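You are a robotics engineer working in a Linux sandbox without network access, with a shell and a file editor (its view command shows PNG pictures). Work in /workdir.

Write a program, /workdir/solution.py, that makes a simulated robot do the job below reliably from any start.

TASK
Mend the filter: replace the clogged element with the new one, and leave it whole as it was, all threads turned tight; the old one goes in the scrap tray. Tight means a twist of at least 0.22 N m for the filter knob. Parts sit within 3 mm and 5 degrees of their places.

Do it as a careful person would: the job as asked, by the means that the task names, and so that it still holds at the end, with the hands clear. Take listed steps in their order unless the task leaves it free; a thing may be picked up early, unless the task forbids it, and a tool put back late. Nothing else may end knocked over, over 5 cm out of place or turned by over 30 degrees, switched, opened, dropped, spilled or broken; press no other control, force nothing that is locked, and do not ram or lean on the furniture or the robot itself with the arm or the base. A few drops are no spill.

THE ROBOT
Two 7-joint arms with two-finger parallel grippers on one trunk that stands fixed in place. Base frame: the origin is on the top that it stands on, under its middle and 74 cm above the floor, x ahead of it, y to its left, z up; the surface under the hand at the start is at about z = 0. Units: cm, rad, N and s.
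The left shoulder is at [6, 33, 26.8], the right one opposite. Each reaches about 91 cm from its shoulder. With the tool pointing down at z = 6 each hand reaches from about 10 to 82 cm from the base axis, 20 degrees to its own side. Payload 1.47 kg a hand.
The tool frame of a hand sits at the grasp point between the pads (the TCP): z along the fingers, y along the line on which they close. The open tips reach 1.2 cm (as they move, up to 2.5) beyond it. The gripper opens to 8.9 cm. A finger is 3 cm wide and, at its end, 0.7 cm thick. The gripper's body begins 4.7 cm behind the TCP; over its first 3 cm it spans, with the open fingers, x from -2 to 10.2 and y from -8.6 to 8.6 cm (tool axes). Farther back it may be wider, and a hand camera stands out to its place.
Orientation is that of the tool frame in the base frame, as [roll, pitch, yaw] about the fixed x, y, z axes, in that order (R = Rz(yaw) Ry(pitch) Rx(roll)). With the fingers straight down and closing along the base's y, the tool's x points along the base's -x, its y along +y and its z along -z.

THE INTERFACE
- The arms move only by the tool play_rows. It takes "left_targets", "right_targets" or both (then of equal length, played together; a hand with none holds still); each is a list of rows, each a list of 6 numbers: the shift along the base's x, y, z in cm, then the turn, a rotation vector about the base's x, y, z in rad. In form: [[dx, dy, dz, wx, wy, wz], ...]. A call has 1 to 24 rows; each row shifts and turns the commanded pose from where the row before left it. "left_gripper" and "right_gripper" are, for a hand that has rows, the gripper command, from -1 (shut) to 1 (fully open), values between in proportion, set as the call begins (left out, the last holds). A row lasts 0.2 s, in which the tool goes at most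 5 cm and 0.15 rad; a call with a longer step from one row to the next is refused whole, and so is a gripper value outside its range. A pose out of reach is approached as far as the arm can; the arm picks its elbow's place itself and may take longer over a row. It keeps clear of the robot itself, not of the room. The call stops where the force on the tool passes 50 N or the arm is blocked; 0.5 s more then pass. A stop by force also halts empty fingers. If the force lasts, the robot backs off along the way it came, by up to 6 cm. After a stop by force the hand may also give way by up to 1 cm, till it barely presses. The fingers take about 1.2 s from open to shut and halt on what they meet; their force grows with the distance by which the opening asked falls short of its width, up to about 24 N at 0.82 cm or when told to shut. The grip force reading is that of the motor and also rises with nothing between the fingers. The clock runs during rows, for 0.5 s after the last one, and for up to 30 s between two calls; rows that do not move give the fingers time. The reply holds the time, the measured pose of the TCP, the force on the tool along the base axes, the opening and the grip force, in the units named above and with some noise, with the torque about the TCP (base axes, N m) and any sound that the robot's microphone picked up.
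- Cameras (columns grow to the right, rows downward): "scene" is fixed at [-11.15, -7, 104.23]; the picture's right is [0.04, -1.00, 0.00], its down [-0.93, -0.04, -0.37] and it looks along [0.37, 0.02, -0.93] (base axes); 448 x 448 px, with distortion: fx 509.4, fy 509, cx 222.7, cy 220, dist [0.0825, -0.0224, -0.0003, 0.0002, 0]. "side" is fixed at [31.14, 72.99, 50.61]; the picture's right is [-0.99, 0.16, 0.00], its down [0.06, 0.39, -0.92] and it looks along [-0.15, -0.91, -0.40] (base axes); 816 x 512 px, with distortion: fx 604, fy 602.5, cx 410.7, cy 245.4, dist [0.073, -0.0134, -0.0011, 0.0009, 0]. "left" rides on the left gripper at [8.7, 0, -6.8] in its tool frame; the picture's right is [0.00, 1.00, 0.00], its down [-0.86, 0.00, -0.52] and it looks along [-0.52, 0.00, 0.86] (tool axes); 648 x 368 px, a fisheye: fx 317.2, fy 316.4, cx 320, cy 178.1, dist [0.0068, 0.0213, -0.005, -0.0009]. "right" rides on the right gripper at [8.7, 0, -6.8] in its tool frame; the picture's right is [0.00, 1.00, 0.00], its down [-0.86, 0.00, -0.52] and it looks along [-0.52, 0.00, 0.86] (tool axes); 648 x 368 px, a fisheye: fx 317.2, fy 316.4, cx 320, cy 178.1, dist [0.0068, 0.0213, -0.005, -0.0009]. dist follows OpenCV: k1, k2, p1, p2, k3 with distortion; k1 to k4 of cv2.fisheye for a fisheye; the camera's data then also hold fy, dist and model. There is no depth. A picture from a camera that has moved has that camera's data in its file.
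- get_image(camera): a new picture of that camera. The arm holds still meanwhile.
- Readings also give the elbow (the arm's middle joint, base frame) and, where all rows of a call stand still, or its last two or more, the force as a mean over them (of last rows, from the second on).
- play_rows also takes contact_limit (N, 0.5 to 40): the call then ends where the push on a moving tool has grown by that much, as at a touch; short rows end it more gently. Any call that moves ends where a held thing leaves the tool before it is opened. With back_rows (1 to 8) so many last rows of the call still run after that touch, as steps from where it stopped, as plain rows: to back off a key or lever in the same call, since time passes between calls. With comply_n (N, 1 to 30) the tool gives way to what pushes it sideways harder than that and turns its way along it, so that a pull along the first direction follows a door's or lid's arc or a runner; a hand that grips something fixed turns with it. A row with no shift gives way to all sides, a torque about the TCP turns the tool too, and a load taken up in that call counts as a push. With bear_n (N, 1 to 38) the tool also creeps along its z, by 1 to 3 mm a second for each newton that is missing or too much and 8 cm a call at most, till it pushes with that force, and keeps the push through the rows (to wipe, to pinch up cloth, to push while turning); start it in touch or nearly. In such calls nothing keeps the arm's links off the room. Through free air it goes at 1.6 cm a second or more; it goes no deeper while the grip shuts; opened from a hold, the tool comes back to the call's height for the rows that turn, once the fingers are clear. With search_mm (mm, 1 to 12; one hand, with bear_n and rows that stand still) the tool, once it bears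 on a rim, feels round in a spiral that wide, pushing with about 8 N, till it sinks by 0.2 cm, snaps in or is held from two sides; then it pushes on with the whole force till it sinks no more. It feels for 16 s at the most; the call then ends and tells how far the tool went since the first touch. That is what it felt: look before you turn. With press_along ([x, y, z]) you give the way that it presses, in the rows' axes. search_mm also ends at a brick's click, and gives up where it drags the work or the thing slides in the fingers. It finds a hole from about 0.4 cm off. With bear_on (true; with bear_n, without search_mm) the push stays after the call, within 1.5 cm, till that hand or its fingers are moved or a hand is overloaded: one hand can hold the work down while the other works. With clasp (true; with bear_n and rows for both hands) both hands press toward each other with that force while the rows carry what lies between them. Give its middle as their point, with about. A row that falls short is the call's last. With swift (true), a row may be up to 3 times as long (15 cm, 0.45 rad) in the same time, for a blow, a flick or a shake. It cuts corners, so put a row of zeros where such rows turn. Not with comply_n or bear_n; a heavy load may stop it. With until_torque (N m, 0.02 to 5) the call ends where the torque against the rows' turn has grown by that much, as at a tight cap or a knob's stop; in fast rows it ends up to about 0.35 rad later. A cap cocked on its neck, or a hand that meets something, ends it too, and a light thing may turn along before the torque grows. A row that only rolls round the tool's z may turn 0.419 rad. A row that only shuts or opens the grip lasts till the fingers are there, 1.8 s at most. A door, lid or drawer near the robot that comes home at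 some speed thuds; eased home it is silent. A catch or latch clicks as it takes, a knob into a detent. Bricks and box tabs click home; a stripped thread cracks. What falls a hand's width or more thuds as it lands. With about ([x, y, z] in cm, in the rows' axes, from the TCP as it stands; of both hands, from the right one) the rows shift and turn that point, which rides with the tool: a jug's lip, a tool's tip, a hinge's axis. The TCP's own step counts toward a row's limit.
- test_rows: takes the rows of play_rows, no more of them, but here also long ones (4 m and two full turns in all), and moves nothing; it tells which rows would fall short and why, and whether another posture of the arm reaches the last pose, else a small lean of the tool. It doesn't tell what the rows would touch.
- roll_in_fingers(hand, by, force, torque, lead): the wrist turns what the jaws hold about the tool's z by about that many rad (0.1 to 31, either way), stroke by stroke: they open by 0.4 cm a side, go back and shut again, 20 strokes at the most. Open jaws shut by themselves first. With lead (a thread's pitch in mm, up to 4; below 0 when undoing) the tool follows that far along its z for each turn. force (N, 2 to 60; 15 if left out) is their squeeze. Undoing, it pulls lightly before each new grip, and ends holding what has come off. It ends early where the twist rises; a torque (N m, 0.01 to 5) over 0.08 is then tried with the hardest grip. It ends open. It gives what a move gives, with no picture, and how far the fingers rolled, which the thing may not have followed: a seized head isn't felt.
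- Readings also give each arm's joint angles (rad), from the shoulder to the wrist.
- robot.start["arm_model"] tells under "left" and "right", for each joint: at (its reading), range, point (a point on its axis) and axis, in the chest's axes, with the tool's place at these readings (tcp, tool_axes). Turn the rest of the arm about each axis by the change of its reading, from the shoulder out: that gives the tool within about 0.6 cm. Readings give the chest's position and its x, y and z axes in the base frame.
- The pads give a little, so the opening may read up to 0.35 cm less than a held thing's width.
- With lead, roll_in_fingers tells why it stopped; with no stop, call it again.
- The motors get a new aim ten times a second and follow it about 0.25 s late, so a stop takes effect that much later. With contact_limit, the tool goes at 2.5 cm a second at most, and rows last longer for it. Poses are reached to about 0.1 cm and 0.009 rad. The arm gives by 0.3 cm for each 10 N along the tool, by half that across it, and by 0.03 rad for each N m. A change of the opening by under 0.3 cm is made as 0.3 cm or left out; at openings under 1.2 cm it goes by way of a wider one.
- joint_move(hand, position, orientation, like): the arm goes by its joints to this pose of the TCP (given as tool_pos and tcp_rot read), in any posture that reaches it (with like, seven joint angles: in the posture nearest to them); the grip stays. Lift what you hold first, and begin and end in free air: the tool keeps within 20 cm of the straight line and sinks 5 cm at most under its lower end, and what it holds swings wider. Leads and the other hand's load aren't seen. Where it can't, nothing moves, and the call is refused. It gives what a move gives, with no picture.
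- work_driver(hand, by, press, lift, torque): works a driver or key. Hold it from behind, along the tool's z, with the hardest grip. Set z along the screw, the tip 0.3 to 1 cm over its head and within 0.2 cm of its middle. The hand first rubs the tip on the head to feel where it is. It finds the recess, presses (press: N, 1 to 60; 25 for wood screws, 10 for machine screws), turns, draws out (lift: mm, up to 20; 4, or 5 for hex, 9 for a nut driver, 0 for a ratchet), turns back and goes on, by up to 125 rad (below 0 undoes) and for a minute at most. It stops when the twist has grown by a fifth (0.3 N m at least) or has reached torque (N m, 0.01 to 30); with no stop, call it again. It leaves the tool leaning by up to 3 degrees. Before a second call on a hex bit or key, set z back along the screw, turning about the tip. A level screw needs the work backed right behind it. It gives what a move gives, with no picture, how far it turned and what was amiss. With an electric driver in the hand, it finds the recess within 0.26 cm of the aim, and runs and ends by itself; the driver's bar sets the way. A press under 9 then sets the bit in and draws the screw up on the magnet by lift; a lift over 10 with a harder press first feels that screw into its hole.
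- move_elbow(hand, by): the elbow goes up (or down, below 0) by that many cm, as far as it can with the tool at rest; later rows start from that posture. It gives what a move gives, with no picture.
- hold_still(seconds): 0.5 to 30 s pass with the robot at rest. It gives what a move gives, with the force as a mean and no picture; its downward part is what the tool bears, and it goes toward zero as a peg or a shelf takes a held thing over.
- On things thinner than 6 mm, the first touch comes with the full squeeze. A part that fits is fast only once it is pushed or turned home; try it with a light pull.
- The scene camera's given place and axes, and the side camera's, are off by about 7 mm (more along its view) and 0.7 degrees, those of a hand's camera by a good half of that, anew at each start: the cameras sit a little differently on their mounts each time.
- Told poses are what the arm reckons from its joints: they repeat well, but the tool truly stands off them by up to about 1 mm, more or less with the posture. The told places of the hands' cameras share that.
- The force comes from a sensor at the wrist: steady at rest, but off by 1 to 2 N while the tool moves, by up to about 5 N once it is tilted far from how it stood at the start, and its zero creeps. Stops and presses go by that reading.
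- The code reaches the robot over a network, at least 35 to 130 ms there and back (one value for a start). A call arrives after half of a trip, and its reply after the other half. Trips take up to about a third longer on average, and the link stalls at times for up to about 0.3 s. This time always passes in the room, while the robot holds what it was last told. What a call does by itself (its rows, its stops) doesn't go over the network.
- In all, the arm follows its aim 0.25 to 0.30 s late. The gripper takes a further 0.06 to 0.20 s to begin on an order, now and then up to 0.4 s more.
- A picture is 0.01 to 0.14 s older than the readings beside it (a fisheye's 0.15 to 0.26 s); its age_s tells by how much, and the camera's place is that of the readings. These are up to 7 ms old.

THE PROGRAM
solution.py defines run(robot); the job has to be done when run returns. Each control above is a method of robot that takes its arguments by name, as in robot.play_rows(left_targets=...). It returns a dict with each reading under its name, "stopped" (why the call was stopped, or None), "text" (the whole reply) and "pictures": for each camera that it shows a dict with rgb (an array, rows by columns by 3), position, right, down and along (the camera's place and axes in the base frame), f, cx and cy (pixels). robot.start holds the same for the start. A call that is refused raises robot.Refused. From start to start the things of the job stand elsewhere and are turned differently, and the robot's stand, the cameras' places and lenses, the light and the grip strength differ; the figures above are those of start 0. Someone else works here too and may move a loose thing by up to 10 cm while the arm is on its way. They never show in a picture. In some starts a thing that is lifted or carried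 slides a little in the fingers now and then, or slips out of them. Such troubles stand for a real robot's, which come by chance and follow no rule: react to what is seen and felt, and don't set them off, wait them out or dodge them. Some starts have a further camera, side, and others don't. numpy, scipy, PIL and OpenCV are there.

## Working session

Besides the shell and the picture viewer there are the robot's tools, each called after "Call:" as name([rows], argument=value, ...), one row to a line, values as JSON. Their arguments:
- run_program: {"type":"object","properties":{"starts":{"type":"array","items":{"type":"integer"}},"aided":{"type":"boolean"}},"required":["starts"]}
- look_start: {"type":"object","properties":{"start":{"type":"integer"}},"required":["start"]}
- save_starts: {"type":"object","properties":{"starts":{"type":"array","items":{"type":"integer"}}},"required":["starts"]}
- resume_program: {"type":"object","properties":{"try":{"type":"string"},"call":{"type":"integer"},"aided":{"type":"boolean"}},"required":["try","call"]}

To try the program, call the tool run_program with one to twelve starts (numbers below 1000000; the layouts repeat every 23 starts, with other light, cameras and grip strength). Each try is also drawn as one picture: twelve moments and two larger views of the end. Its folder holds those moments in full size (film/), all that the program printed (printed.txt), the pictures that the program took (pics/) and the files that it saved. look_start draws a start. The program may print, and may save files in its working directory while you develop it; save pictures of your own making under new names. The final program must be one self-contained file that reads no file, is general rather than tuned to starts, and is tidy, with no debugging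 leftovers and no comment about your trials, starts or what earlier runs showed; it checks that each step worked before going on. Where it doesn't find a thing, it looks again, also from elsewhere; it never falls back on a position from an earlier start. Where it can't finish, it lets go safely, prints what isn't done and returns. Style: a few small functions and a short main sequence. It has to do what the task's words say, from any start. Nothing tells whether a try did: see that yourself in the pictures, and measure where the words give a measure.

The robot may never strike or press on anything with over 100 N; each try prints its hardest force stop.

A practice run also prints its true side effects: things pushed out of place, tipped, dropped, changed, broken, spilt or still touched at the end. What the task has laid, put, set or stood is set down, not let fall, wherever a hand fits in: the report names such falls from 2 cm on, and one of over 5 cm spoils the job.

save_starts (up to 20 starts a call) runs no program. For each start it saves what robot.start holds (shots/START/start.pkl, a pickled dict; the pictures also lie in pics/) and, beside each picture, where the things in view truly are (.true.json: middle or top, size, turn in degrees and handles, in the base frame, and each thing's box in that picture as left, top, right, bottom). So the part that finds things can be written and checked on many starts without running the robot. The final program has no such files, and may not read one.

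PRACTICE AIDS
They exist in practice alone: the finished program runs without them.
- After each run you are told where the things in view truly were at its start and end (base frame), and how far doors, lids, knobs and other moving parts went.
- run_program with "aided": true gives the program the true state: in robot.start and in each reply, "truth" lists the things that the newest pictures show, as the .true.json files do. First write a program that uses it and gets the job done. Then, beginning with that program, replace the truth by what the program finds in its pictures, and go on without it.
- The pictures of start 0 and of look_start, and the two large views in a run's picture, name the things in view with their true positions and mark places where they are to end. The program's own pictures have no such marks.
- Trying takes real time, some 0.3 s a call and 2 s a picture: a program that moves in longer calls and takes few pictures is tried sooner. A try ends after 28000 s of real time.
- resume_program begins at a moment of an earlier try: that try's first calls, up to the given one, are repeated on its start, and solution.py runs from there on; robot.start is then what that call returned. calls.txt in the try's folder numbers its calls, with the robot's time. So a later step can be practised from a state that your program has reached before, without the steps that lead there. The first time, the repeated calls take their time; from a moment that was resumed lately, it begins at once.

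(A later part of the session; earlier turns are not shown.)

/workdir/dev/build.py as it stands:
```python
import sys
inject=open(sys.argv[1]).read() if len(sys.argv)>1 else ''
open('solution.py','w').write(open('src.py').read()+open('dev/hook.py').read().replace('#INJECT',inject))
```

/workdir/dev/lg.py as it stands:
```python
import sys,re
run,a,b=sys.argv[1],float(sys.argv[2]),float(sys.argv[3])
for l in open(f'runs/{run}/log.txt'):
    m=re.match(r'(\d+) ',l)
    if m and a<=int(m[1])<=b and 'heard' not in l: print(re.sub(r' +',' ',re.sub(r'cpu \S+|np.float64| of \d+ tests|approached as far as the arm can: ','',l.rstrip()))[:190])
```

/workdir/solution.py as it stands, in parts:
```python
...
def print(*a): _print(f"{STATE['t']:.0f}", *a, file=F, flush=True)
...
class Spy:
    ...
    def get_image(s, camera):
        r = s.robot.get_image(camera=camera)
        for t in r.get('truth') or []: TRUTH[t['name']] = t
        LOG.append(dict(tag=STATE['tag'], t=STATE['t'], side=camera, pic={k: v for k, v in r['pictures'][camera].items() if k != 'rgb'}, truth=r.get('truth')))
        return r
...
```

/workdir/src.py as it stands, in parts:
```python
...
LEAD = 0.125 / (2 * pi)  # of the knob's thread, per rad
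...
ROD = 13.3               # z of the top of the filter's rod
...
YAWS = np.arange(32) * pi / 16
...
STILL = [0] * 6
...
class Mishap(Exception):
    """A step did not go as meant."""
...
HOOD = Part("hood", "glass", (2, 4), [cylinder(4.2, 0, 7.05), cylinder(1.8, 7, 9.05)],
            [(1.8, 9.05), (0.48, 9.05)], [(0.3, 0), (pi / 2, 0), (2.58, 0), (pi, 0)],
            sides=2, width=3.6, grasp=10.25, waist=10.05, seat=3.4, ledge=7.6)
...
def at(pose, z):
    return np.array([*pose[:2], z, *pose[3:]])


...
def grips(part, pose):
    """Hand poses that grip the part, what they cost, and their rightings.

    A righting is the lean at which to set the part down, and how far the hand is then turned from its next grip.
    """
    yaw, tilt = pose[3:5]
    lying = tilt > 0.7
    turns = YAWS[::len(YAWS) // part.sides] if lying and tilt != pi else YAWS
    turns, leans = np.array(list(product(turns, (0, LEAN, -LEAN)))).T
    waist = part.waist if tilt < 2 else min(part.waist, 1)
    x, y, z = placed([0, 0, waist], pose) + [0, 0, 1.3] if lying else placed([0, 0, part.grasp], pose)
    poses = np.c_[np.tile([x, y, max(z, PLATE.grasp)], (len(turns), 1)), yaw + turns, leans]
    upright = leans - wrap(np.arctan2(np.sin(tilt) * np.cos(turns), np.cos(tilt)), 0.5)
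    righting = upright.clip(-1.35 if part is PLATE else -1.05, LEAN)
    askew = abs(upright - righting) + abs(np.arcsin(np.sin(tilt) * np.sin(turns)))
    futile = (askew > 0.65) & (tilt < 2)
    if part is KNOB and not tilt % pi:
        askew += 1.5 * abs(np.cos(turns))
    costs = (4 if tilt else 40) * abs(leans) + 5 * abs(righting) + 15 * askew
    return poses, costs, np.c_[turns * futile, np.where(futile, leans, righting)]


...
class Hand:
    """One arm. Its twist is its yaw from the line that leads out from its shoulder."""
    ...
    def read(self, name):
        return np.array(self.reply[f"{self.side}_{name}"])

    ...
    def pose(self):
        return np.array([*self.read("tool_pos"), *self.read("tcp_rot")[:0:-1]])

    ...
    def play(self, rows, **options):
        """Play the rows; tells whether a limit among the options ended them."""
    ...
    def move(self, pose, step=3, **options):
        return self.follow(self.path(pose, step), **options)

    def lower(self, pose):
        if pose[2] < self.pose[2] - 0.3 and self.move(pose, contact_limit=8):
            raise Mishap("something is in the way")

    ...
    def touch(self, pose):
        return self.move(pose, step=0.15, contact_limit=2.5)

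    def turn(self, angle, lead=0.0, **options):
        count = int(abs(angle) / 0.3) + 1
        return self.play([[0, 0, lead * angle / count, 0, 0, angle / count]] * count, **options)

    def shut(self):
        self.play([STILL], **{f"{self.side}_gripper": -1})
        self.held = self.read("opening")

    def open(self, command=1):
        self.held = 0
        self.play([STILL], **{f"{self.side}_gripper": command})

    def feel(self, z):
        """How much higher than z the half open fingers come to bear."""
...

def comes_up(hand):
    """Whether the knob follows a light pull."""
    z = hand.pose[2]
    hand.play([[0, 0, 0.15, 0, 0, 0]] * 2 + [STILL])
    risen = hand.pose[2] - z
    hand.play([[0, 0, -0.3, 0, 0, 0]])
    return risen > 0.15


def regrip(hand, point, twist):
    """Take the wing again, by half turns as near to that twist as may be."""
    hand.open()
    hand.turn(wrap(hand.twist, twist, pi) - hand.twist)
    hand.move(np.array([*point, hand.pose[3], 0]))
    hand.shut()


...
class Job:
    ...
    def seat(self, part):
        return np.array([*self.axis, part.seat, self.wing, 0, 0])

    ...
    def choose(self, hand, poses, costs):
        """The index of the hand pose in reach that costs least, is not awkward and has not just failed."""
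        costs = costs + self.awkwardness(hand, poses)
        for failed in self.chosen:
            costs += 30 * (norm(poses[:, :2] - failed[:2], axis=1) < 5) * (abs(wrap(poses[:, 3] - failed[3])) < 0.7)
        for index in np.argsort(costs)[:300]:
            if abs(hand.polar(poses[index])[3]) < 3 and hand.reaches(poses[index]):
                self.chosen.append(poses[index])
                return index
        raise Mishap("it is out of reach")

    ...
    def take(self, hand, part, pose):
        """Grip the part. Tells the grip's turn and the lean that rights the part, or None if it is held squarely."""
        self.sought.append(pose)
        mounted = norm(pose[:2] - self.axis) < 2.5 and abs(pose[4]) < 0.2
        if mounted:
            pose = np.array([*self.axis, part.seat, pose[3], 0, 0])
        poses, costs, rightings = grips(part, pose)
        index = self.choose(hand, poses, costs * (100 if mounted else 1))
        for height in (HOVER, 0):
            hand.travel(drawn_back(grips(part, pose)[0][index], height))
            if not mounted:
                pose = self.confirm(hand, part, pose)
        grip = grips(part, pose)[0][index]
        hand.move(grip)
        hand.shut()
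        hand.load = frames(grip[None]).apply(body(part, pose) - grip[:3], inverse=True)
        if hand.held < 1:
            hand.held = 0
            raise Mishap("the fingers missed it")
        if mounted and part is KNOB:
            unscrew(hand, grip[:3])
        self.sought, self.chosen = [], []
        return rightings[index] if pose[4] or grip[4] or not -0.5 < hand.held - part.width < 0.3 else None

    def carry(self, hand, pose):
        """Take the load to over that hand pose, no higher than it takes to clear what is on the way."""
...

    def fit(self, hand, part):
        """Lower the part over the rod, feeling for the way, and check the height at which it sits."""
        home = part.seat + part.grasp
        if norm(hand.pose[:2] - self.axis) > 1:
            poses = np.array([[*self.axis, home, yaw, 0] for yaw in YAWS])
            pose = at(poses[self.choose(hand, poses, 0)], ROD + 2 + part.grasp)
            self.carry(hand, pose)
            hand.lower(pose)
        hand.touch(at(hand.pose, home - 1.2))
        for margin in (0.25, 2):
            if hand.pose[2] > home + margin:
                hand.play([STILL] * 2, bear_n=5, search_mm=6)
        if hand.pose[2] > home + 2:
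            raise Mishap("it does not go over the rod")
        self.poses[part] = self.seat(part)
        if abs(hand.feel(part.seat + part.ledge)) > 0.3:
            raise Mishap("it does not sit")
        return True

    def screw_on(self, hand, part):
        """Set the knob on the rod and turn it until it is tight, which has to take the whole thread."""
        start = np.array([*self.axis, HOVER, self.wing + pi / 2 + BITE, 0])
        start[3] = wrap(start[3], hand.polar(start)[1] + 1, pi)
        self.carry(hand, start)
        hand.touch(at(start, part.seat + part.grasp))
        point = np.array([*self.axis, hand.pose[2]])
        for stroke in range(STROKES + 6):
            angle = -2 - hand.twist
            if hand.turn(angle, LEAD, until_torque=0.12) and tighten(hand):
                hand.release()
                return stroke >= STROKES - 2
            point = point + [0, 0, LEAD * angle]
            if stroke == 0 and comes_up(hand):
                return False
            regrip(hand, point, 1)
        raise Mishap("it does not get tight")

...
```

```bash
cd /workdir && python dev/lg.py 028_start58 585 1090 | grep -v "out of reach"; echo; python dev/lg.py 028_start62 515 1160 | grep -v "out of reach"
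```

```text
585 touch True z 11.78 to 10.60
592 touch True z 11.55 to 10.50
596 feel 9.2 excess 0.05
596 fit plate True
596 choose [34. 46. 10.25 7.07 0. ] twist 0.35 2
600 confirm hood [34.11 46.09 0. 2.36 0. 0. ] shift [0.11 0.09 0. ] truth [34.0, 46.0, 4.5] yaw 11.0 tilt 0
605 confirm hood [33.99 45.95 0. 2.36 0. 0. ] shift [-0.12 -0.14 0. ] truth [34.0, 46.0, 4.5] yaw 11.0 tilt 0
608 take hood True held 3.53 at [34. 45.94 10.24 0.79 -0. ]
608 choose [27.25 5.05 13.65 5.3 0. ] twist -0.06 1
611 >> ['stopped in row 3 (left hand): the held thing left the tool; the commanded pose is now the measured one']
611 The hood: it slipped out of the fingers.
636 search hood [36.66 43.18 4.2 5.75 1.54 0. ] mid [39.95 41.4 4.29] truth [40.6, 40.9, 4.2] yaw 61.0 tilt 90 
636 choose [45.32 38.1 5.76 8.89 0.5 ] twist 2.48 8
653 confirm hood [36.42 43.24 4.2 5.77 1.54 0. ] shift [-0.24 0.06 0.02] truth [40.6, 40.9, 4.2] yaw 61.0 tilt 90
661 The hood: it is no longer where it was.
687 search hood [36.39 42.78 4.2 5.78 1.56 0. ] mid [39.77 41.08 4.24] truth [40.4, 40.6, 4.2] yaw 61.0 tilt 90 
687 choose [45.19 37.92 5.62 8.92 0.5 ] twist 2.51 7
702 confirm hood [36.43 42.76 4.2 5.77 1.56 0. ] shift [ 0.04 -0.02 -0. ] truth [40.4, 40.6, 4.2] yaw 61.0 tilt 90
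710 The hood: it is no longer where it was.
736 search hood [36.24 42.48 4.2 5.78 1.55 0. ] mid [39.62 40.77 4.26] truth [40.2, 40.2, 4.1] yaw 61.0 tilt 90 
736 choose [45.03 37.6 5.66 5.78 -0.5 ] twist -0.62 7
753 confirm hood [36.28 42.4 4.2 5.78 1.55 0. ] shift [ 0.03 -0.08 0. ] truth [40.2, 40.2, 4.1] yaw 61.0 tilt 90
761 confirm hood [36.25 42.41 4.2 5.78 1.55 0. ] shift [-0.02 0.01 -0. ] truth [40.2, 40.2, 4.1] yaw 61.0 tilt 90
764 The hood: the fingers missed it.
790 search hood [41.23 38.54 4.94 2.2 1.68 0. ] mid [39.17 41.47 4.56] truth [40.0, 41.2, 4.1] yaw 41.0 tilt 90 
790 choose [35.37 46.63 5.15 2.2 0.5 ] twist 1.76 7
806 confirm hood [41.17 39.6 4.94 2.26 1.68 0. ] shift [-0.06 1.06 0.06] truth [40.0, 41.2, 4.1] yaw 41.0 tilt 90
816 The hood: it is no longer where it was.
841 search hood [36.94 44.57 4.23 5.44 1.58 0. ] mid [39.28 41.93 4.22] truth [40.0, 41.2, 4.1] yaw 41.0 tilt 90 
841 choose [43.62 37.06 5.49 5.44 -0.5 ] twist -0.95 7
859 confirm hood [36.99 44.59 4.23 5.44 1.58 0. ] shift [ 0.05 0.02 -0. ] truth [40.0, 41.2, 4.1] yaw 41.0 tilt 90
868 confirm hood [36.88 44.56 4.23 5.44 1.58 0. ] shift [-0.11 -0.03 0.01] truth [40.0, 41.2, 4.1] yaw 41.0 tilt 90
871 >> ['stopped in row 1 (left hand): the held thing left the tool; the commanded pose is now the measured one']
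871 The hood: it slipped out of the fingers.
897 search hood [38.44 46.65 4.2 5.05 1.56 0. ] mid [39.61 42.78 4.23] truth [40.0, 42.4, 4.1] yaw 20.0 tilt 90 
897 choose [41.77 37.17 5.59 8.19 0. ] twist 1.79 7
913 confirm hood [38.49 46.6 4.2 5.06 1.56 0. ] shift [ 0.06 -0.05 0.01] truth [40.0, 42.4, 4.1] yaw 20.0 tilt 90
920 confirm hood [38.38 46.75 4.2 5.06 1.56 0. ] shift [-0.12 0.16 -0. ] truth [40.0, 42.4, 4.1] yaw 20.0 tilt 90
922 take hood lean 0.00 held 3.53 at [41.78 37.25 5.6 1.92 0.01]
922 choose [32. 48. 10.25 3.93 0. ] twist -2.88 1
929 carry z [21 21 21 21 21 21 21 21 21 21 21 21 21 21 21 21 21 21 21 21 21 18 15 12 12 15 16 17 17 17 17 17 16 16]
945 touch True z 5.60 to 1.50
974 search hood [24.9 40.97 4.2 0.78 1.56 0. ] mid [27.4 43.45 4.22] truth [28.2, 44.2, 4.1] yaw 134.0 tilt 90 
974 choose [32.04 48.05 5.57 0.78 0. ] twist 0.26 8
989 confirm hood [25.16 41.08 4.2 0.78 1.56 0. ] shift [ 0.26 0.11 -0. ] truth [28.2, 44.2, 4.1] yaw 134.0 tilt 90
997 confirm hood [25.06 41.07 4.2 0.78 1.56 0. ] shift [-0.1 -0.01 0. ] truth [28.2, 44.2, 4.1] yaw 134.0 tilt 90
999 take hood lean -1.05 held 3.53 at [32.24 48.15 5.57 0.78 0. ]
999 choose [32. 50. 10.25 1.57 -1.05] twist 0.99 1
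1004 carry z [16 16 16 16 15 12 12 11 12]
1012 >> ['stopped in row 2 (left hand): the held thing left the tool; the commanded pose is now the measured one']
1012 The hood: it slipped out of the fingers.
1036 search hood [31.08 38.78 0. 0. 0. 0. ] mid [31.08 38.78 4.53] truth [31.1, 38.8, 4.5] yaw 146.0 tilt 0 
1036 choose [31.08 38.78 10.25 0.98 0. ] twist 0.76 8
1052 confirm hood [31.09 38.88 0. 0. 0. 0. ] shift [0.01 0.1 0. ] truth [31.1, 38.8, 4.5] yaw 146.0 tilt 0
1057 confirm hood [31. 38.8 0. 0. 0. 0. ] shift [-0.09 -0.08 0. ] truth [31.1, 38.8, 4.5] yaw 146.0 tilt 0
1060 take hood True held 3.61 at [31.07 38.81 10.23 0.98 0. ]
1060 choose [27.25 5.05 13.65 5.3 0. ] twist -0.06 1
1065 carry z [21 21 21 21 21 21 21 21 21 18 15 15 15 17 17 20 23 26 26 26 26 26]
1088 touch True z 13.65 to 12.45

517 feel 11.0 excess 0.01
517 fit hood True
517 choose [34. 18. 3.8 11.39 0. ] twist -0.69 2
519 confirm knob [34.17 17.83 0. 6.67 0. 0. ] shift [ 0.17 -0.17 -0.01] truth [34.1, 18.0, 1.5] yaw 113.0 tilt 0
526 confirm knob [34.01 18.02 0. 6.67 0. 0. ] shift [-0.17 0.19 -0. ] truth [34.1, 18.0, 1.5] yaw 113.0 tilt 0
529 take knob True held 1.32 at [34.04 17.98 3.84 -1.18 0. ]
533 carry z [12 15 18 21 21 21 21 21 21 21 21 21 21 18 18 19 19 19 19 19 19]
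536 The knob: it slipped out of the fingers.
559 search knob [32.32 8.77 0. 4.78 0. 0. ] mid [32.32 8.77 1.5 ] truth [32.1, 8.6, 1.5] yaw -174.0 tilt 0 
559 choose [32.32 8.77 3.8 6.94 0. ] twist 1.40 8
571 confirm knob [32.17 8.58 0. 4.81 0. 0. ] shift [-0.15 -0.19 0.02] truth [32.1, 8.6, 1.5] yaw -174.0 tilt 0
580 confirm knob [32.12 8.58 0. 4.8 0. 0. ] shift [-0.06 0. -0.01] truth [32.1, 8.6, 1.5] yaw -174.0 tilt 0
582 take knob True held 1.28 at [32.11 8.55 3.82 0.68 0. ]
588 carry z [16 18 18 19 19 19 19]
593 touch True z 17.00 to 16.30
773 The knob: it does not get tight.
796 search knob [ 9.32 -0.9 3. 4.7 3.14 0. ] mid [ 9.32 -0.9 1.5 ] truth [8.8, -1.4, 1.5] yaw -174.0 tilt 180 
796 choose [ 9.32 -0.9 3.3 5.68 0.5 ] twist 0.87 8
811 confirm knob [ 9.17 -1.59 3. 4.8 3.14 0. ] shift [-0.15 -0.69 0.1 ] truth [8.8, -1.4, 1.5] yaw -174.0 tilt 180
820 confirm knob [ 8.89 -1.37 3. 4.8 3.14 0. ] shift [-0.27 0.21 0. ] truth [8.8, -1.4, 1.5] yaw -174.0 tilt 180
823 take knob lean -1.05 held 1.92 at [ 8.98 -1.38 3.36 -0.5 0.5 ]
823 choose [28. 44. 3.8 1.57 -1.05] twist 1.11 1
830 carry z [21 21 18 16 16 15 17 17 18 18 18 16 16 13 11 11 8 6 6 7 10 13 13 15 15 15 15 15 14 13 10 9 10 7 5]
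854 touch True z 2.56 to 1.50
885 search knob [26.07 43.91 1.25 1.64 1.78 0. ] mid [25.92 45.37 1.11] truth [25.8, 45.5, 0.9] yaw 5.0 tilt 102 
885 choose [25.9 46.25 2.9 1.64 0.5 ] twist 1.05 8
895 confirm knob [25.89 44.52 1.25 1.67 1.78 0. ] shift [-0.18 0.61 0.02] truth [25.8, 45.5, 0.9] yaw 5.0 tilt 102
904 confirm knob [25.98 44.14 1.25 1.66 1.78 0. ] shift [ 0.09 -0.38 -0.01] truth [25.8, 45.5, 0.9] yaw 5.0 tilt 102
907 take knob lean -1.05 held 4.4 at [25.75 46.49 2.87 1.66 0.5 ]
907 choose [28. 44. 3.8 1.57 -1.05] twist 1.11 1
912 carry z [12 9 6 6 6 6 6 6 6]
929 touch True z 2.59 to 1.50
959 search knob [28.49 45.75 0. 4.66 0. 0. ] mid [28.49 45.75 1.5 ] truth [28.0, 45.6, 1.5] yaw -1.0 tilt 0 
959 choose [28.49 45.75 3.8 6.23 0. ] twist -0.57 8
971 confirm knob [28.12 45.66 0. 4.7 0. 0. ] shift [-0.37 -0.09 0.04] truth [28.0, 45.6, 1.5] yaw -1.0 tilt 0
979 confirm knob [27.92 45.67 0. 4.69 0. 0. ] shift [-0.2 0.01 -0.01] truth [28.0, 45.6, 1.5] yaw -1.0 tilt 0
982 take knob True held 1.32 at [28.01 45.69 3.83 -0.02 0. ]
984 carry z [ 6 6 8 8 10 12 12 15 18 21 21 21 21 21 21 21 21 21 18 18 21 21 18 15 14 17 18 18 19 19 19]
996 touch True z 16.95 to 16.30
1106 >> ['stopped in row 6 (left hand): the torque grew by the amount asked; the commanded pose is now the measured one']
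1153 screw_on knob True yaw -87 wing 360
1157 torques [0.35 0.23 0.29 0.15 0.45 0.39 0.37 0.34] 11
1157 END 213 MB
```

```bash
cd /workdir && awk '$2>=580 && $2<=640' runs/028_start62/calls.txt; ls runs/028_start62/film runs/028_start62/.link 2>/dev/null| head -30; awk '$1>=585 && $1<=775' runs/028_start62/log.txt; grep -h "touch.*to 16.30" runs/02[08]*/log.txt | awk '{print $5}' | sort | uniq -c
```

```text
333 580.4 s play_rows
334 582.4 s play_rows
335 582.5 s test_rows
336 587.9 s play_rows
337 589.7 s play_rows
338 593.4 s play_rows
339 597.2 s play_rows
340 598.3 s play_rows
341 599.1 s play_rows
342 600.9 s play_rows
343 603.8 s play_rows
344 604.6 s play_rows
345 606.5 s play_rows
346 609.4 s play_rows
347 611.8 s play_rows
348 614.6 s play_rows
349 615.3 s play_rows
350 617.3 s play_rows
351 620.1 s play_rows
352 622.3 s play_rows
353 625.0 s play_rows
354 625.8 s play_rows
355 627.8 s play_rows
356 630.6 s play_rows
357 632.7 s play_rows
358 635.5 s play_rows
359 636.3 s play_rows
360 638.3 s play_rows
runs/028_start62/film:
00_0s.png
01_45s.png
02_82s.png
03_136s.png
04_194s.png
05_278s.png
06_388s.png
07_540s.png
08_708s.png
09_881s.png
10_1033s.png
11_1157s.png
588 carry z [16 18 18 19 19 19 19]
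593 touch True z 17.00 to 16.30 
601    >> ['heard: thud']
773 The knob: it does not get tight.
774    >> ['left hand out of reach, approached as far as the arm can: row 1']
      1 16.90
      1 16.92
      2 16.94
      4 16.95
      1 16.96
      1 16.97
      1 16.98
      2 16.99
      1 17.00
      3 17.01
      2 17.02
      1 17.03
      1 17.11
      1 17.64
```

```bash
cd /workdir && cp src.py solution.py && cat >> solution.py <<'EOF'


def run(robot):
    h = Hand(robot, "left"); h.held = 1.28
    def show(tag):
        print(tag, h.pose.round(3), h.read("force"), h.read("torque"), h.read("opening"), [t for t in h.reply.get("truth") or [] if "knob" in t["name"]])
    show("touch")
    r = robot.get_image(camera="left"); print([t for t in r.get("truth") or [] if "knob" in t["name"]])
    h.turn(-2 - h.twist, LEAD, until_torque=0.12); show("turned")
    h.play([STILL] * 2); show("still")
    h.play([[0, 0, 0.15, 0, 0, 0]] * 2 + [STILL]); show("pulled")
    h.play([STILL] * 2); show("still")
    r = robot.get_image(camera="left"); print([t for t in r.get("truth") or [] if "knob" in t["name"]])
    h.play([[0, 0, 0.15, 0, 0, 0]] * 2 + [STILL] * 2); show("pulled")
EOF
```

```text
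(no output)
```

Call:
resume_program(try="028_start62", call=338, aided=true)

```text
start 62: the program ran to its end; ended at 602 s after 7 calls; force stops 0; side effects: lf knob is still touched; picture: runs/029_start62/film.png
truly, at the start (base frame, cm): new element middle [35.9, 32.0, 2.8], turned 35.0 degrees; hold-down plate middle [27.3, 0.0, 9.7], turned -90.0 degrees; filter hood middle [27.3, 0.0, 7.9], turned -90.0 degrees; filter knob middle [27.3, 0.0, 14.0], turned -90.0 degrees; clogged element middle [27.3, 0.0, 6.2], turned -90.0 degrees; tray top [30.8, -33.0, 0.4], turned -90.0 degrees; leaflet middle [56.6, -6.9, 13.3], turned -89.0 degrees; scrap tray middle [30.8, -33.0, 1.8], turned -90.0 degrees; tool box lid middle [60.2, 47.0, 16.7], turned to -0.0 degrees (shut 0.0, open 105.0)
truly, at the end (base frame, cm): new element middle [27.3, 0.0, 6.2], turned 58.0 degrees; hold-down plate middle [27.4, -0.1, 9.7], turned -79.0 degrees; filter hood middle [27.4, 0.0, 7.9], turned -89.0 degrees; filter knob middle [26.8, 0.1, 15.1], turned 9.0 degrees; clogged element middle [30.0, -33.0, 3.2], turned -146.0 degrees; tray top [30.8, -33.0, 0.4], turned -90.0 degrees; leaflet middle [56.6, -6.9, 13.3], turned -89.0 degrees; scrap tray middle [30.8, -33.0, 1.8], turned -90.0 degrees
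truly, parts that move: tool box lid turns from 0 (shut) to 105 (open) degrees: -0 at the start, -0 to -0 on the way, -0 at the end
touch [2.731e+01 1.100e-01 1.700e+01 1.309e+00 2.000e-03] [-0.5 -0.4  0.6] [ 0.04 -0.08 -0.02] 1.28 [{'name': 'filter knob', 'centre': [27.4, 0.6, 14.7], 'size': [4.4, 2.0, 3.0], 'yaw': -105.0, 'tilt': 0, 'foot_top_z': [13.2, 16.2]}]
[{'name': 'filter knob', 'centre': [27.4, 0.6, 14.7], 'size': [4.4, 2.0, 3.0], 'yaw': -105.0, 'tilt': 0, 'foot_top_z': [13.2, 16.2]}]
turned [ 2.734e+01  8.000e-02  1.700e+01 -2.995e+00  4.000e-03] [-1.3 -0.2  3.1] [ 0.04 -0.1  -0.03] 1.28 [{'name': 'filter knob', 'centre': [26.9, 0.0, 14.7], 'size': [4.4, 2.0, 3.0], 'yaw': 8.0, 'tilt': 0, 'foot_top_z': [13.2, 16.2]}]
still [ 2.734e+01  8.000e-02  1.700e+01 -2.995e+00  4.000e-03] [-1.3 -0.1  3. ] [ 0.03 -0.1  -0.04] 1.28 [{'name': 'filter knob', 'centre': [26.9, 0.0, 14.7], 'size': [4.4, 2.0, 3.0], 'yaw': 8.0, 'tilt': 0, 'foot_top_z': [13.2, 16.2]}]
pulled [ 2.728e+01  1.500e-01  1.713e+01 -2.992e+00  2.000e-03] [-0.7  0.  -0.4] [ 0.01 -0.13 -0.03] 1.28 [{'name': 'filter knob', 'centre': [26.8, 0.1, 14.8], 'size': [4.4, 2.0, 3.0], 'yaw': 9.0, 'tilt': 0, 'foot_top_z': [13.3, 16.3]}]
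still [ 2.729e+01  1.300e-01  1.715e+01 -2.990e+00  3.000e-03] [-0.6  0.  -0.3] [ 0.03 -0.11 -0.02] 1.28 [{'name': 'filter knob', 'centre': [26.8, 0.1, 14.8], 'size': [4.4, 2.0, 3.0], 'yaw': 9.0, 'tilt': 0, 'foot_top_z': [13.3, 16.3]}]
[{'name': 'filter knob', 'centre': [26.8, 0.1, 14.8], 'size': [4.4, 2.0, 3.0], 'yaw': 9.0, 'tilt': 0, 'foot_top_z': [13.3, 16.3]}]
pulled [ 2.728e+01  1.500e-01  1.742e+01 -2.990e+00  3.000e-03] [-0.4 -0.3 -0.3] [ 0.06 -0.07 -0.03] 1.28 [{'name': 'filter knob', 'centre': [26.8, 0.1, 15.1], 'size': [4.4, 2.0, 3.0], 'yaw': 9.0, 'tilt': 0, 'foot_top_z': [13.6, 16.6]}]
```

```bash
cd /workdir && python - <<'EOF'
s=open('src.py').read()
def rep(a,b):
    global s
    assert s.count(a)==1,a
    s=s.replace(a,b)
a=s.index("def comes_up("); b=s.index("def regrip(")
s=s[:a]+'''def comes_up(hand):
    """Whether the knob follows a light pull."""
    free = hand.pose[2] + 0.3
    for steps in range(1, 8):
        hand.play([[0, 0, 0.15, 0, 0, 0], STILL])
        if hand.pose[2] > free or hand.read("force")[2] < -4:
            break
    risen = hand.pose[2] > free
    hand.play([[0, 0, -0.15, 0, 0, 0]] * steps)
    return risen


'''+s[b:]
rep("""        self.held = self.read("opening")

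""","""        if self.read("opening") < 1:
            raise Mishap("the fingers missed it")
        self.held = self.read("opening")

""")
rep("""        if hand.held < 1:
            hand.held = 0
            raise Mishap("the fingers missed it")
""","")
rep("""        askew += 1.5 * abs(np.cos(turns))
""","""        askew += 1.5 * abs(np.cos(turns))
    if part is HOOD and lying and tilt < 2:
        askew += 5 * (leans * np.cos(turns) < 0)  # the gripper would meet its shoulder
""")
rep("""            pose = np.array([*self.axis, part.seat, pose[3], 0, 0])
""","""            pose = np.array([*self.axis, max(pose[2], part.seat), pose[3], 0, 0])
""")
rep("failed[3])) < 0.7)","failed[3])) < 1.3)")
a=s.index("    def fit(self"); b=s.index("    def screw_on(")
s=s[:a]+'''    def fit(self, hand, part):
        """Lower the part over the rod and feel how it sits; if askew, a grip from another side squares it."""
        home = part.seat + part.grasp
        poses = np.array([[*self.axis, home, yaw, 0] for yaw in YAWS])
        pose = at(poses[self.choose(hand, poses, 0)], ROD + 2 + part.grasp)
        self.carry(hand, pose)
        hand.lower(pose)
        for _ in range(3):
            hand.touch(at(hand.pose, home - 1.2))
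            for margin in (0.25, 2):
                if hand.pose[2] > home + margin:
                    hand.play([STILL] * 2, bear_n=5, search_mm=6)
            if hand.pose[2] > home + 2:
                raise Mishap("it does not go over the rod")
            excess = hand.feel(part.seat + part.ledge)
            if abs(excess) < 0.3:
                self.poses[part], self.chosen = self.seat(part), []
                return True
            self.chosen = [hand.pose]
            self.take(hand, part, self.seat(part) + [0, 0, excess, 0, 0, 0])
            hand.move(at(hand.pose, hand.pose[2] + 1))
        return False

'''+s[b:]
open('src.py','w').write(s)
h=open('dev/hook.py').read()
h=h.replace("#INJECT","""_comes_up = comes_up
def comes_up(hand):
    seen, play = [], hand.play
    def spy_play(rows, **o):
        r = play(rows, **o); seen.append((round(float(hand.pose[2] - z), 2), round(float(hand.read('force')[2]), 1))); return r
    z, hand.play = hand.pose[2], spy_play
    try: r = _comes_up(hand)
    finally: del hand.play
    print('pull', r, seen); return r
#INJECT""")
open('dev/hook.py','w').write(h)
EOF
python dev/build.py; grep -n "def take" -A26 src.py
```

```text
634:    def take(self, hand, part, pose):
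635-        """Grip the part. Tells the grip's turn and the lean that rights the part, or None if it is held squarely."""
636-        self.sought.append(pose)
637-        mounted = norm(pose[:2] - self.axis) < 2.5 and abs(pose[4]) < 0.2
638-        if mounted:
639-            pose = np.array([*self.axis, max(pose[2], part.seat), pose[3], 0, 0])
640-        poses, costs, rightings = grips(part, pose)
641-        index = self.choose(hand, poses, costs * (100 if mounted else 1))
642-        for height in (HOVER, 0):
643-            hand.travel(drawn_back(grips(part, pose)[0][index], height))
644-            if not mounted:
645-                pose = self.confirm(hand, part, pose)
646-        grip = grips(part, pose)[0][index]
647-        hand.move(grip)
648-        hand.shut()
649-        hand.load = frames(grip[None]).apply(body(part, pose) - grip[:3], inverse=True)
650-        if mounted and part is KNOB:
651-            unscrew(hand, grip[:3])
652-        self.sought, self.chosen = [], []
653-        return rightings[index] if pose[4] or grip[4] or not -0.5 < hand.held - part.width < 0.3 else None
654-
655-    def carry(self, hand, pose):
656-        """Take the load to over that hand pose, no higher than it takes to clear what is on the way."""
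657-        path = hand.path(at(pose, hand.pose[2]), 2)
658-        points = carried(np.vstack([GRIPPER, *(hand.load * [share, share, 1] for share in (0, 0.5, 1))]), path)
659-        ceiling = np.maximum(path[:, 2] - points[..., 2].min(1) + ROD + 2, HOVER)
660-        needed = np.minimum(path[:, 2] + (self.tops(points, 2) - points[..., 2]).max(1) + 2, ceiling)
```

Call:
run_program(starts=[53,62,63,64,65,66,67,68,69,70,71,72], aided=true)

```text
start 53: the program ran to its end; ended at 804 s after 495 calls; force stops 0; side effects: none; picture: runs/030_start53/film.png
truly, at the start (base frame, cm): new element middle [28.4, 35.0, 2.8], turned -42.0 degrees; hold-down plate middle [22.3, 0.0, 9.7], turned -90.0 degrees; filter hood middle [22.3, 0.0, 7.9], turned -90.0 degrees; filter knob middle [22.3, 0.0, 14.0], turned -90.0 degrees; clogged element middle [22.3, 0.0, 6.2], turned -90.0 degrees; tray top [25.8, -33.0, 0.4], turned -90.0 degrees; leaflet middle [51.3, -3.0, 13.3], turned -83.0 degrees; scrap tray middle [25.8, -33.0, 1.8], turned -90.0 degrees; tool box lid middle [55.2, 47.0, 16.7], turned to -0.0 degrees (shut 0.0, open 105.0)
truly, at the end (base frame, cm): new element middle [22.3, 0.1, 6.2], turned -42.0 degrees; hold-down plate middle [22.3, 0.1, 9.7], turned -80.0 degrees; filter hood middle [22.3, 0.0, 7.9], turned -90.0 degrees; filter knob middle [22.3, 0.0, 13.9], turned -92.0 degrees; clogged element middle [26.0, -32.5, 3.2], turned -158.0 degrees; tray top [25.8, -33.0, 0.4], turned -90.0 degrees; tool box lid middle [55.2, 47.0, 16.7], turned to -0.0 degrees (shut 0.0, open 105.0); scrap tray middle [25.8, -33.0, 1.8], turned -90.0 degrees; tool box middle [55.3, 47.0, 6.2], turned -87.0 degrees
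truly, parts that move: tool box lid turns from 0 (shut) to 105 (open) degrees: -0 at the start, -0 to -0 on the way, -0 at the end

start 62: the program ran to its end; ended at 923 s after 589 calls; force stops 0; side effects: none; picture: runs/030_start62/film.png
truly, at the start (base frame, cm): new element middle [35.9, 32.0, 2.8], turned 35.0 degrees; hold-down plate middle [27.3, 0.0, 9.7], turned -90.0 degrees; filter hood middle [27.3, 0.0, 7.9], turned -90.0 degrees; filter knob middle [27.3, 0.0, 14.0], turned -90.0 degrees; clogged element middle [27.3, 0.0, 6.2], turned -90.0 degrees; tray top [30.8, -33.0, 0.4], turned -90.0 degrees; leaflet middle [56.6, -6.9, 13.3], turned -89.0 degrees; scrap tray middle [30.8, -33.0, 1.8], turned -90.0 degrees; tool box lid middle [60.2, 47.0, 16.7], turned to -0.0 degrees (shut 0.0, open 105.0)
truly, at the end (base frame, cm): new element middle [27.3, 0.1, 6.2], turned 53.0 degrees; hold-down plate middle [27.2, 0.1, 9.7], turned -86.0 degrees; filter hood middle [27.3, 0.0, 7.9], turned -67.0 degrees; filter knob middle [27.3, 0.0, 13.9], turned 91.0 degrees; clogged element middle [30.5, -33.0, 3.2], turned -143.0 degrees; tray top [30.8, -33.0, 0.4], turned -90.0 degrees; scrap tray middle [30.8, -33.0, 1.8], turned -90.0 degrees; tool box lid middle [60.2, 47.0, 16.7], turned to -0.0 degrees (shut 0.0, open 105.0); tool box middle [60.3, 47.0, 6.2], turned -87.0 degrees
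truly, parts that move: tool box lid turns from 0 (shut) to 105 (open) degrees: -0 at the start, -0 to -0 on the way, -0 at the end

start 63: the program ran to its end; ended at 995 s after 597 calls; force stops 0; side effects: none; picture: runs/030_start63/film.png
truly, at the start (base frame, cm): new element middle [34.9, 30.9, 2.8], turned -132.0 degrees; hold-down plate middle [32.3, 10.0, 9.7], turned -90.0 degrees; filter hood middle [32.3, 10.0, 7.9], turned -90.0 degrees; filter knob middle [32.3, 10.0, 14.0], turned -90.0 degrees; clogged element middle [32.3, 10.0, 6.2], turned -90.0 degrees; tray top [35.8, -23.0, 0.4], turned -90.0 degrees; leaflet middle [58.0, 1.6, 13.3], turned -84.0 degrees; tool box lid middle [65.2, 57.0, 16.7], turned to -0.0 degrees (shut 0.0, open 105.0)
truly, at the end (base frame, cm): new element middle [32.3, 10.0, 6.2], turned 161.0 degrees; hold-down plate middle [32.3, 10.0, 9.7], turned -93.0 degrees; filter hood middle [32.3, 9.9, 7.9], turned -6.0 degrees; filter knob middle [32.3, 10.0, 13.9], turned -92.0 degrees; clogged element middle [36.0, -23.0, 3.2], turned -143.0 degrees; tray top [35.8, -23.0, 0.4], turned -90.0 degrees; scrap tray middle [35.8, -23.0, 1.8], turned -90.0 degrees; tool box lid middle [65.2, 57.0, 16.7], turned to -0.0 degrees (shut 0.0, open 105.0)
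truly, parts that move: tool box lid turns from 0 (shut) to 105 (open) degrees: -0 at the start, -0 to -0 on the way, -0 at the end

start 64: the program ran to its end; ended at 750 s after 420 calls; force stops 0; side effects: none; picture: runs/030_start64/film.png
truly, at the start (base frame, cm): new element middle [20.8, 24.5, 2.8], turned -98.0 degrees; hold-down plate middle [27.3, 10.0, 9.7], turned -90.0 degrees; filter hood middle [27.3, 10.0, 7.9], turned -90.0 degrees; filter knob middle [27.3, 10.0, 14.0], turned -90.0 degrees; clogged element middle [27.3, 10.0, 6.2], turned -90.0 degrees; tray top [30.8, -23.0, 0.4], turned -90.0 degrees; leaflet middle [52.4, 9.4, 13.3], turned -85.0 degrees; scrap tray middle [30.8, -23.0, 1.8], turned -90.0 degrees; tool box lid middle [60.2, 57.0, 16.7], turned to -0.0 degrees (shut 0.0, open 105.0)
truly, at the end (base frame, cm): new element middle [27.3, 10.1, 6.2], turned 115.0 degrees; hold-down plate middle [27.4, 9.9, 9.7], turned -89.0 degrees; filter hood middle [27.3, 10.0, 7.9], turned -79.0 degrees; filter knob middle [27.3, 10.0, 13.9], turned -88.0 degrees; clogged element middle [31.0, -22.0, 3.2], turned -136.0 degrees; tray top [30.8, -23.0, 0.4], turned -90.0 degrees; tool box lid middle [60.2, 57.0, 16.7], turned to -0.0 degrees (shut 0.0, open 105.0); scrap tray middle [30.8, -23.0, 1.8], turned -90.0 degrees; tool box middle [60.3, 57.0, 6.2], turned -87.0 degrees
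truly, parts that move: tool box lid turns from 0 (shut) to 105 (open) degrees: -0 at the start, -0 to -0 on the way, -0 at the end

start 65: the program ran to its end; ended at 729 s after 428 calls; force stops 0; side effects: none; picture: runs/030_start65/film.png
truly, at the start (base frame, cm): new element middle [29.0, 15.4, 2.8], turned -141.0 degrees; hold-down plate middle [32.3, -5.0, 9.7], turned -90.0 degrees; filter hood middle [32.3, -5.0, 7.9], turned -90.0 degrees; filter knob middle [32.3, -5.0, 14.0], turned -90.0 degrees; clogged element middle [32.3, -5.0, 6.2], turned -90.0 degrees; tray top [35.8, -38.0, 0.4], turned -90.0 degrees; leaflet middle [57.1, -2.9, 13.3], turned -104.0 degrees; scrap tray middle [35.8, -38.0, 1.8], turned -90.0 degrees
truly, at the end (base frame, cm): new element middle [32.4, -5.0, 6.2], turned -107.0 degrees; hold-down plate middle [32.3, -4.9, 9.7], turned -79.0 degrees; filter hood middle [32.2, -5.0, 7.9], turned -100.0 degrees; filter knob middle [32.3, -5.0, 13.9], turned 92.0 degrees; clogged element middle [35.9, -38.0, 3.2], turned -157.0 degrees; tray top [35.8, -38.0, 0.4], turned -90.0 degrees; scrap tray middle [35.8, -38.0, 1.8], turned -90.0 degrees; tool box lid middle [65.2, 42.0, 16.7], turned to -0.0 degrees (shut 0.0, open 105.0)
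truly, parts that move: tool box lid turns from 0 (shut) to 105 (open) degrees: -0 at the start, -0 to -0 on the way, -0 at the end

start 66: the program ran to its end; ended at 1453 s after 942 calls; force stops 0; side effects: none; picture: runs/030_start66/film.png
truly, at the start (base frame, cm): new element middle [27.5, 28.2, 2.8], turned -5.0 degrees; hold-down plate middle [27.3, 0.0, 9.7], turned -90.0 degrees; filter hood middle [27.3, 0.0, 7.9], turned -90.0 degrees; filter knob middle [27.3, 0.0, 14.0], turned -90.0 degrees; clogged element middle [27.3, 0.0, 6.2], turned -90.0 degrees; tray top [30.8, -33.0, 0.4], turned -90.0 degrees; leaflet middle [52.8, -5.5, 13.3], turned -97.0 degrees; scrap tray middle [30.8, -33.0, 1.8], turned -90.0 degrees
truly, at the end (base frame, cm): new element middle [27.3, 0.0, 6.2], turned 7.0 degrees; hold-down plate middle [32.0, 8.8, 0.8], turned -10.0 degrees; filter hood middle [34.0, 18.0, 4.5], turned -102.0 degrees; filter knob middle [26.0, 50.0, 1.5], turned 45.0 degrees; clogged element middle [31.0, -32.5, 3.2], turned -154.0 degrees; tray top [30.8, -33.0, 0.4], turned -90.0 degrees; leaflet middle [52.8, -5.5, 13.3], turned -97.0 degrees; scrap tray middle [30.8, -33.0, 1.8], turned -90.0 degrees
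truly, parts that move: tool box lid turns from 0 (shut) to 105 (open) degrees: -0 at the start, -0 to -0 on the way, -0 at the end

start 67: the program ran to its end; ended at 831 s after 473 calls; force stops 0; side effects: none; picture: runs/030_start67/film.png
truly, at the start (base frame, cm): new element middle [33.9, 21.7, 2.8], turned 117.0 degrees; hold-down plate middle [27.3, 5.0, 9.7], turned -90.0 degrees; filter hood middle [27.3, 5.0, 7.9], turned -90.0 degrees; filter knob middle [27.3, 5.0, 14.0], turned -90.0 degrees; clogged element middle [27.3, 5.0, 6.2], turned -90.0 degrees; tray top [30.8, -28.0, 0.4], turned -90.0 degrees; scrap tray middle [30.8, -28.0, 1.8], turned -90.0 degrees; leaflet middle [58.6, 2.7, 13.3], turned -92.0 degrees; tool box lid middle [60.2, 52.0, 16.7], turned to -0.0 degrees (shut 0.0, open 105.0)
truly, at the end (base frame, cm): new element middle [27.3, 5.0, 6.2], turned 139.0 degrees; hold-down plate middle [27.3, 4.9, 9.7], turned -87.0 degrees; filter hood middle [27.2, 5.0, 7.9], turned -134.0 degrees; filter knob middle [27.3, 5.0, 13.9], turned 84.0 degrees; clogged element middle [31.1, -28.0, 3.2], turned -134.0 degrees; tool box lid middle [60.2, 52.0, 16.7], turned to -0.0 degrees (shut 0.0, open 105.0); scrap tray middle [30.8, -28.0, 1.8], turned -90.0 degrees; tool box middle [60.3, 52.0, 6.2], turned -87.0 degrees
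truly, parts that move: tool box lid turns from 0 (shut) to 105 (open) degrees: -0 at the start, -0 to -0 on the way, -0 at the end

start 68: the program ran to its end; ended at 725 s after 433 calls; force stops 0; side effects: none; picture: runs/030_start68/film.png
truly, at the start (base frame, cm): new element middle [41.5, 19.5, 2.8], turned -10.0 degrees; hold-down plate middle [32.3, -5.0, 9.7], turned -90.0 degrees; filter hood middle [32.3, -5.0, 7.9], turned -90.0 degrees; filter knob middle [32.3, -5.0, 14.0], turned -90.0 degrees; clogged element middle [32.3, -5.0, 6.2], turned -90.0 degrees; tray top [35.8, -38.0, 0.4], turned -90.0 degrees; leaflet middle [56.3, -13.4, 13.3], turned -87.0 degrees; scrap tray middle [35.8, -38.0, 1.8], turned -90.0 degrees
truly, at the end (base frame, cm): new element middle [32.3, -5.0, 6.2], turned -111.0 degrees; hold-down plate middle [32.3, -5.0, 9.7], turned -89.0 degrees; filter hood middle [32.3, -5.0, 7.9], turned -101.0 degrees; filter knob middle [32.3, -5.0, 13.9], turned 90.0 degrees; clogged element middle [35.0, -38.0, 3.2], turned -158.0 degrees; tray top [35.8, -38.0, 0.4], turned -90.0 degrees; scrap tray middle [35.8, -38.0, 1.8], turned -90.0 degrees; tool box lid middle [65.2, 42.0, 16.7], turned to -0.0 degrees (shut 0.0, open 105.0)
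truly, parts that move: tool box lid turns from 0 (shut) to 105 (open) degrees: -0 at the start, -0 to -0 on the way, -0 at the end

start 69: the program ran to its end; ended at 758 s after 421 calls; force stops 0; side effects: none; picture: runs/030_start69/film.png
truly, at the start (base frame, cm): new element middle [18.7, 21.7, 2.8], turned -18.0 degrees; hold-down plate middle [22.3, 0.0, 9.7], turned -90.0 degrees; filter hood middle [22.3, 0.0, 7.9], turned -90.0 degrees; filter knob middle [22.3, 0.0, 14.0], turned -90.0 degrees; clogged element middle [22.3, 0.0, 6.2], turned -90.0 degrees; tray top [25.8, -33.0, 0.4], turned -90.0 degrees; leaflet middle [50.8, -4.7, 13.3], turned -87.0 degrees; tool box lid middle [55.2, 47.0, 16.7], turned to -0.0 degrees (shut 0.0, open 105.0); scrap tray middle [25.8, -33.0, 1.8], turned -90.0 degrees
truly, at the end (base frame, cm): new element middle [22.3, 0.0, 6.2], turned -85.0 degrees; hold-down plate middle [22.3, -0.1, 9.7], turned -79.0 degrees; filter hood middle [22.2, 0.0, 7.9], turned -101.0 degrees; filter knob middle [22.3, 0.0, 13.9], turned 90.0 degrees; clogged element middle [26.1, -33.0, 3.2], turned -125.0 degrees; tray top [25.8, -33.0, 0.4], turned -90.0 degrees; tool box lid middle [55.2, 47.0, 16.7], turned to -0.0 degrees (shut 0.0, open 105.0); scrap tray middle [25.8, -33.0, 1.8], turned -90.0 degrees; tool box middle [55.3, 47.0, 6.2], turned -87.0 degrees
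truly, parts that move: tool box lid turns from 0 (shut) to 105 (open) degrees: -0 at the start, -0 to -0 on the way, -0 at the end

start 70: the program ran to its end; ended at 893 s after 514 calls; force stops 0; side effects: none; picture: runs/030_start70/film.png
truly, at the start (base frame, cm): new element middle [31.1, 32.9, 2.8], turned -50.0 degrees; hold-down plate middle [32.3, 5.0, 9.7], turned -90.0 degrees; filter hood middle [32.3, 5.0, 7.9], turned -90.0 degrees; filter knob middle [32.3, 5.0, 14.0], turned -90.0 degrees; clogged element middle [32.3, 5.0, 6.2], turned -90.0 degrees; tray top [35.8, -28.0, 0.4], turned -90.0 degrees; leaflet middle [55.3, 3.8, 13.3], turned -94.0 degrees; scrap tray middle [35.8, -28.0, 1.8], turned -90.0 degrees
truly, at the end (base frame, cm): new element middle [32.3, 5.1, 6.2], turned 167.0 degrees; hold-down plate middle [32.4, 5.0, 9.7], turned -79.0 degrees; filter hood middle [32.3, 4.9, 7.9], turned 11.0 degrees; filter knob middle [32.3, 5.0, 13.9], turned -95.0 degrees; clogged element middle [36.0, -27.5, 3.2], turned -131.0 degrees; tray top [35.8, -28.0, 0.4], turned -90.0 degrees; scrap tray middle [35.8, -28.0, 1.8], turned -90.0 degrees; tool box lid middle [65.2, 52.0, 16.7], turned to -0.0 degrees (shut 0.0, open 105.0)
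truly, parts that move: tool box lid turns from 0 (shut) to 105 (open) degrees: -0 at the start, -0 to -0 on the way, -0 at the end

start 71: the program ran to its end; ended at 869 s after 530 calls; force stops 0; side effects: none; picture: runs/030_start71/film.png
truly, at the start (base frame, cm): new element middle [35.8, -0.8, 2.8], turned 97.0 degrees; hold-down plate middle [22.3, -5.0, 9.7], turned -90.0 degrees; filter hood middle [22.3, -5.0, 7.9], turned -90.0 degrees; filter knob middle [22.3, -5.0, 14.0], turned -90.0 degrees; clogged element middle [22.3, -5.0, 6.2], turned -90.0 degrees; tray top [25.8, -38.0, 0.4], turned -90.0 degrees; leaflet middle [53.9, -7.1, 13.3], turned -96.0 degrees; scrap tray middle [25.8, -38.0, 1.8], turned -90.0 degrees
truly, at the end (base frame, cm): new element middle [22.2, -5.0, 6.2], turned 41.0 degrees; hold-down plate middle [22.3, -5.0, 9.7], turned -99.0 degrees; filter hood middle [22.3, -4.9, 7.9], turned -90.0 degrees; filter knob middle [22.3, -5.0, 13.9], turned 90.0 degrees; clogged element middle [25.4, -38.0, 3.2], turned -156.0 degrees; tray top [25.8, -38.0, 0.4], turned -90.0 degrees; tool box lid middle [55.2, 42.0, 16.7], turned to -0.0 degrees (shut 0.0, open 105.0); scrap tray middle [25.8, -38.0, 1.8], turned -90.0 degrees; tool box middle [55.3, 42.0, 6.2], turned -87.0 degrees
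truly, parts that move: tool box lid turns from 0 (shut) to 105 (open) degrees: -0 at the start, -0 to -0 on the way, -0 at the end

start 72: the program ran to its end; ended at 1255 s after 658 calls; force stops 0; side effects: none; picture: runs/030_start72/film.png
truly, at the start (base frame, cm): new element middle [24.4, 31.2, 2.8], turned -164.0 degrees; hold-down plate middle [22.3, 5.0, 9.7], turned -90.0 degrees; filter hood middle [22.3, 5.0, 7.9], turned -90.0 degrees; filter knob middle [22.3, 5.0, 14.0], turned -90.0 degrees; clogged element middle [22.3, 5.0, 6.2], turned -90.0 degrees; tray top [25.8, -28.0, 0.4], turned -90.0 degrees; leaflet middle [50.8, 8.1, 13.3], turned -94.0 degrees
truly, at the end (base frame, cm): new element middle [22.3, 4.9, 6.2], turned -131.0 degrees; hold-down plate middle [22.3, 4.9, 9.7], turned -78.0 degrees; filter hood middle [22.2, 5.0, 7.9], turned -79.0 degrees; filter knob middle [22.3, 5.0, 13.9], turned 91.0 degrees; clogged element middle [24.9, -28.0, 3.2], turned -154.0 degrees; tray top [25.8, -28.0, 0.4], turned -90.0 degrees; tool box lid middle [55.2, 52.0, 16.7], turned to -0.0 degrees (shut 0.0, open 105.0); scrap tray middle [25.8, -28.0, 1.8], turned -90.0 degrees; tool box middle [55.3, 52.0, 6.2], turned -87.0 degrees
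truly, parts that move: tool box lid turns from 0 (shut) to 105 (open) degrees: -0 at the start, -0 to -0 on the way, -0 at the end
```

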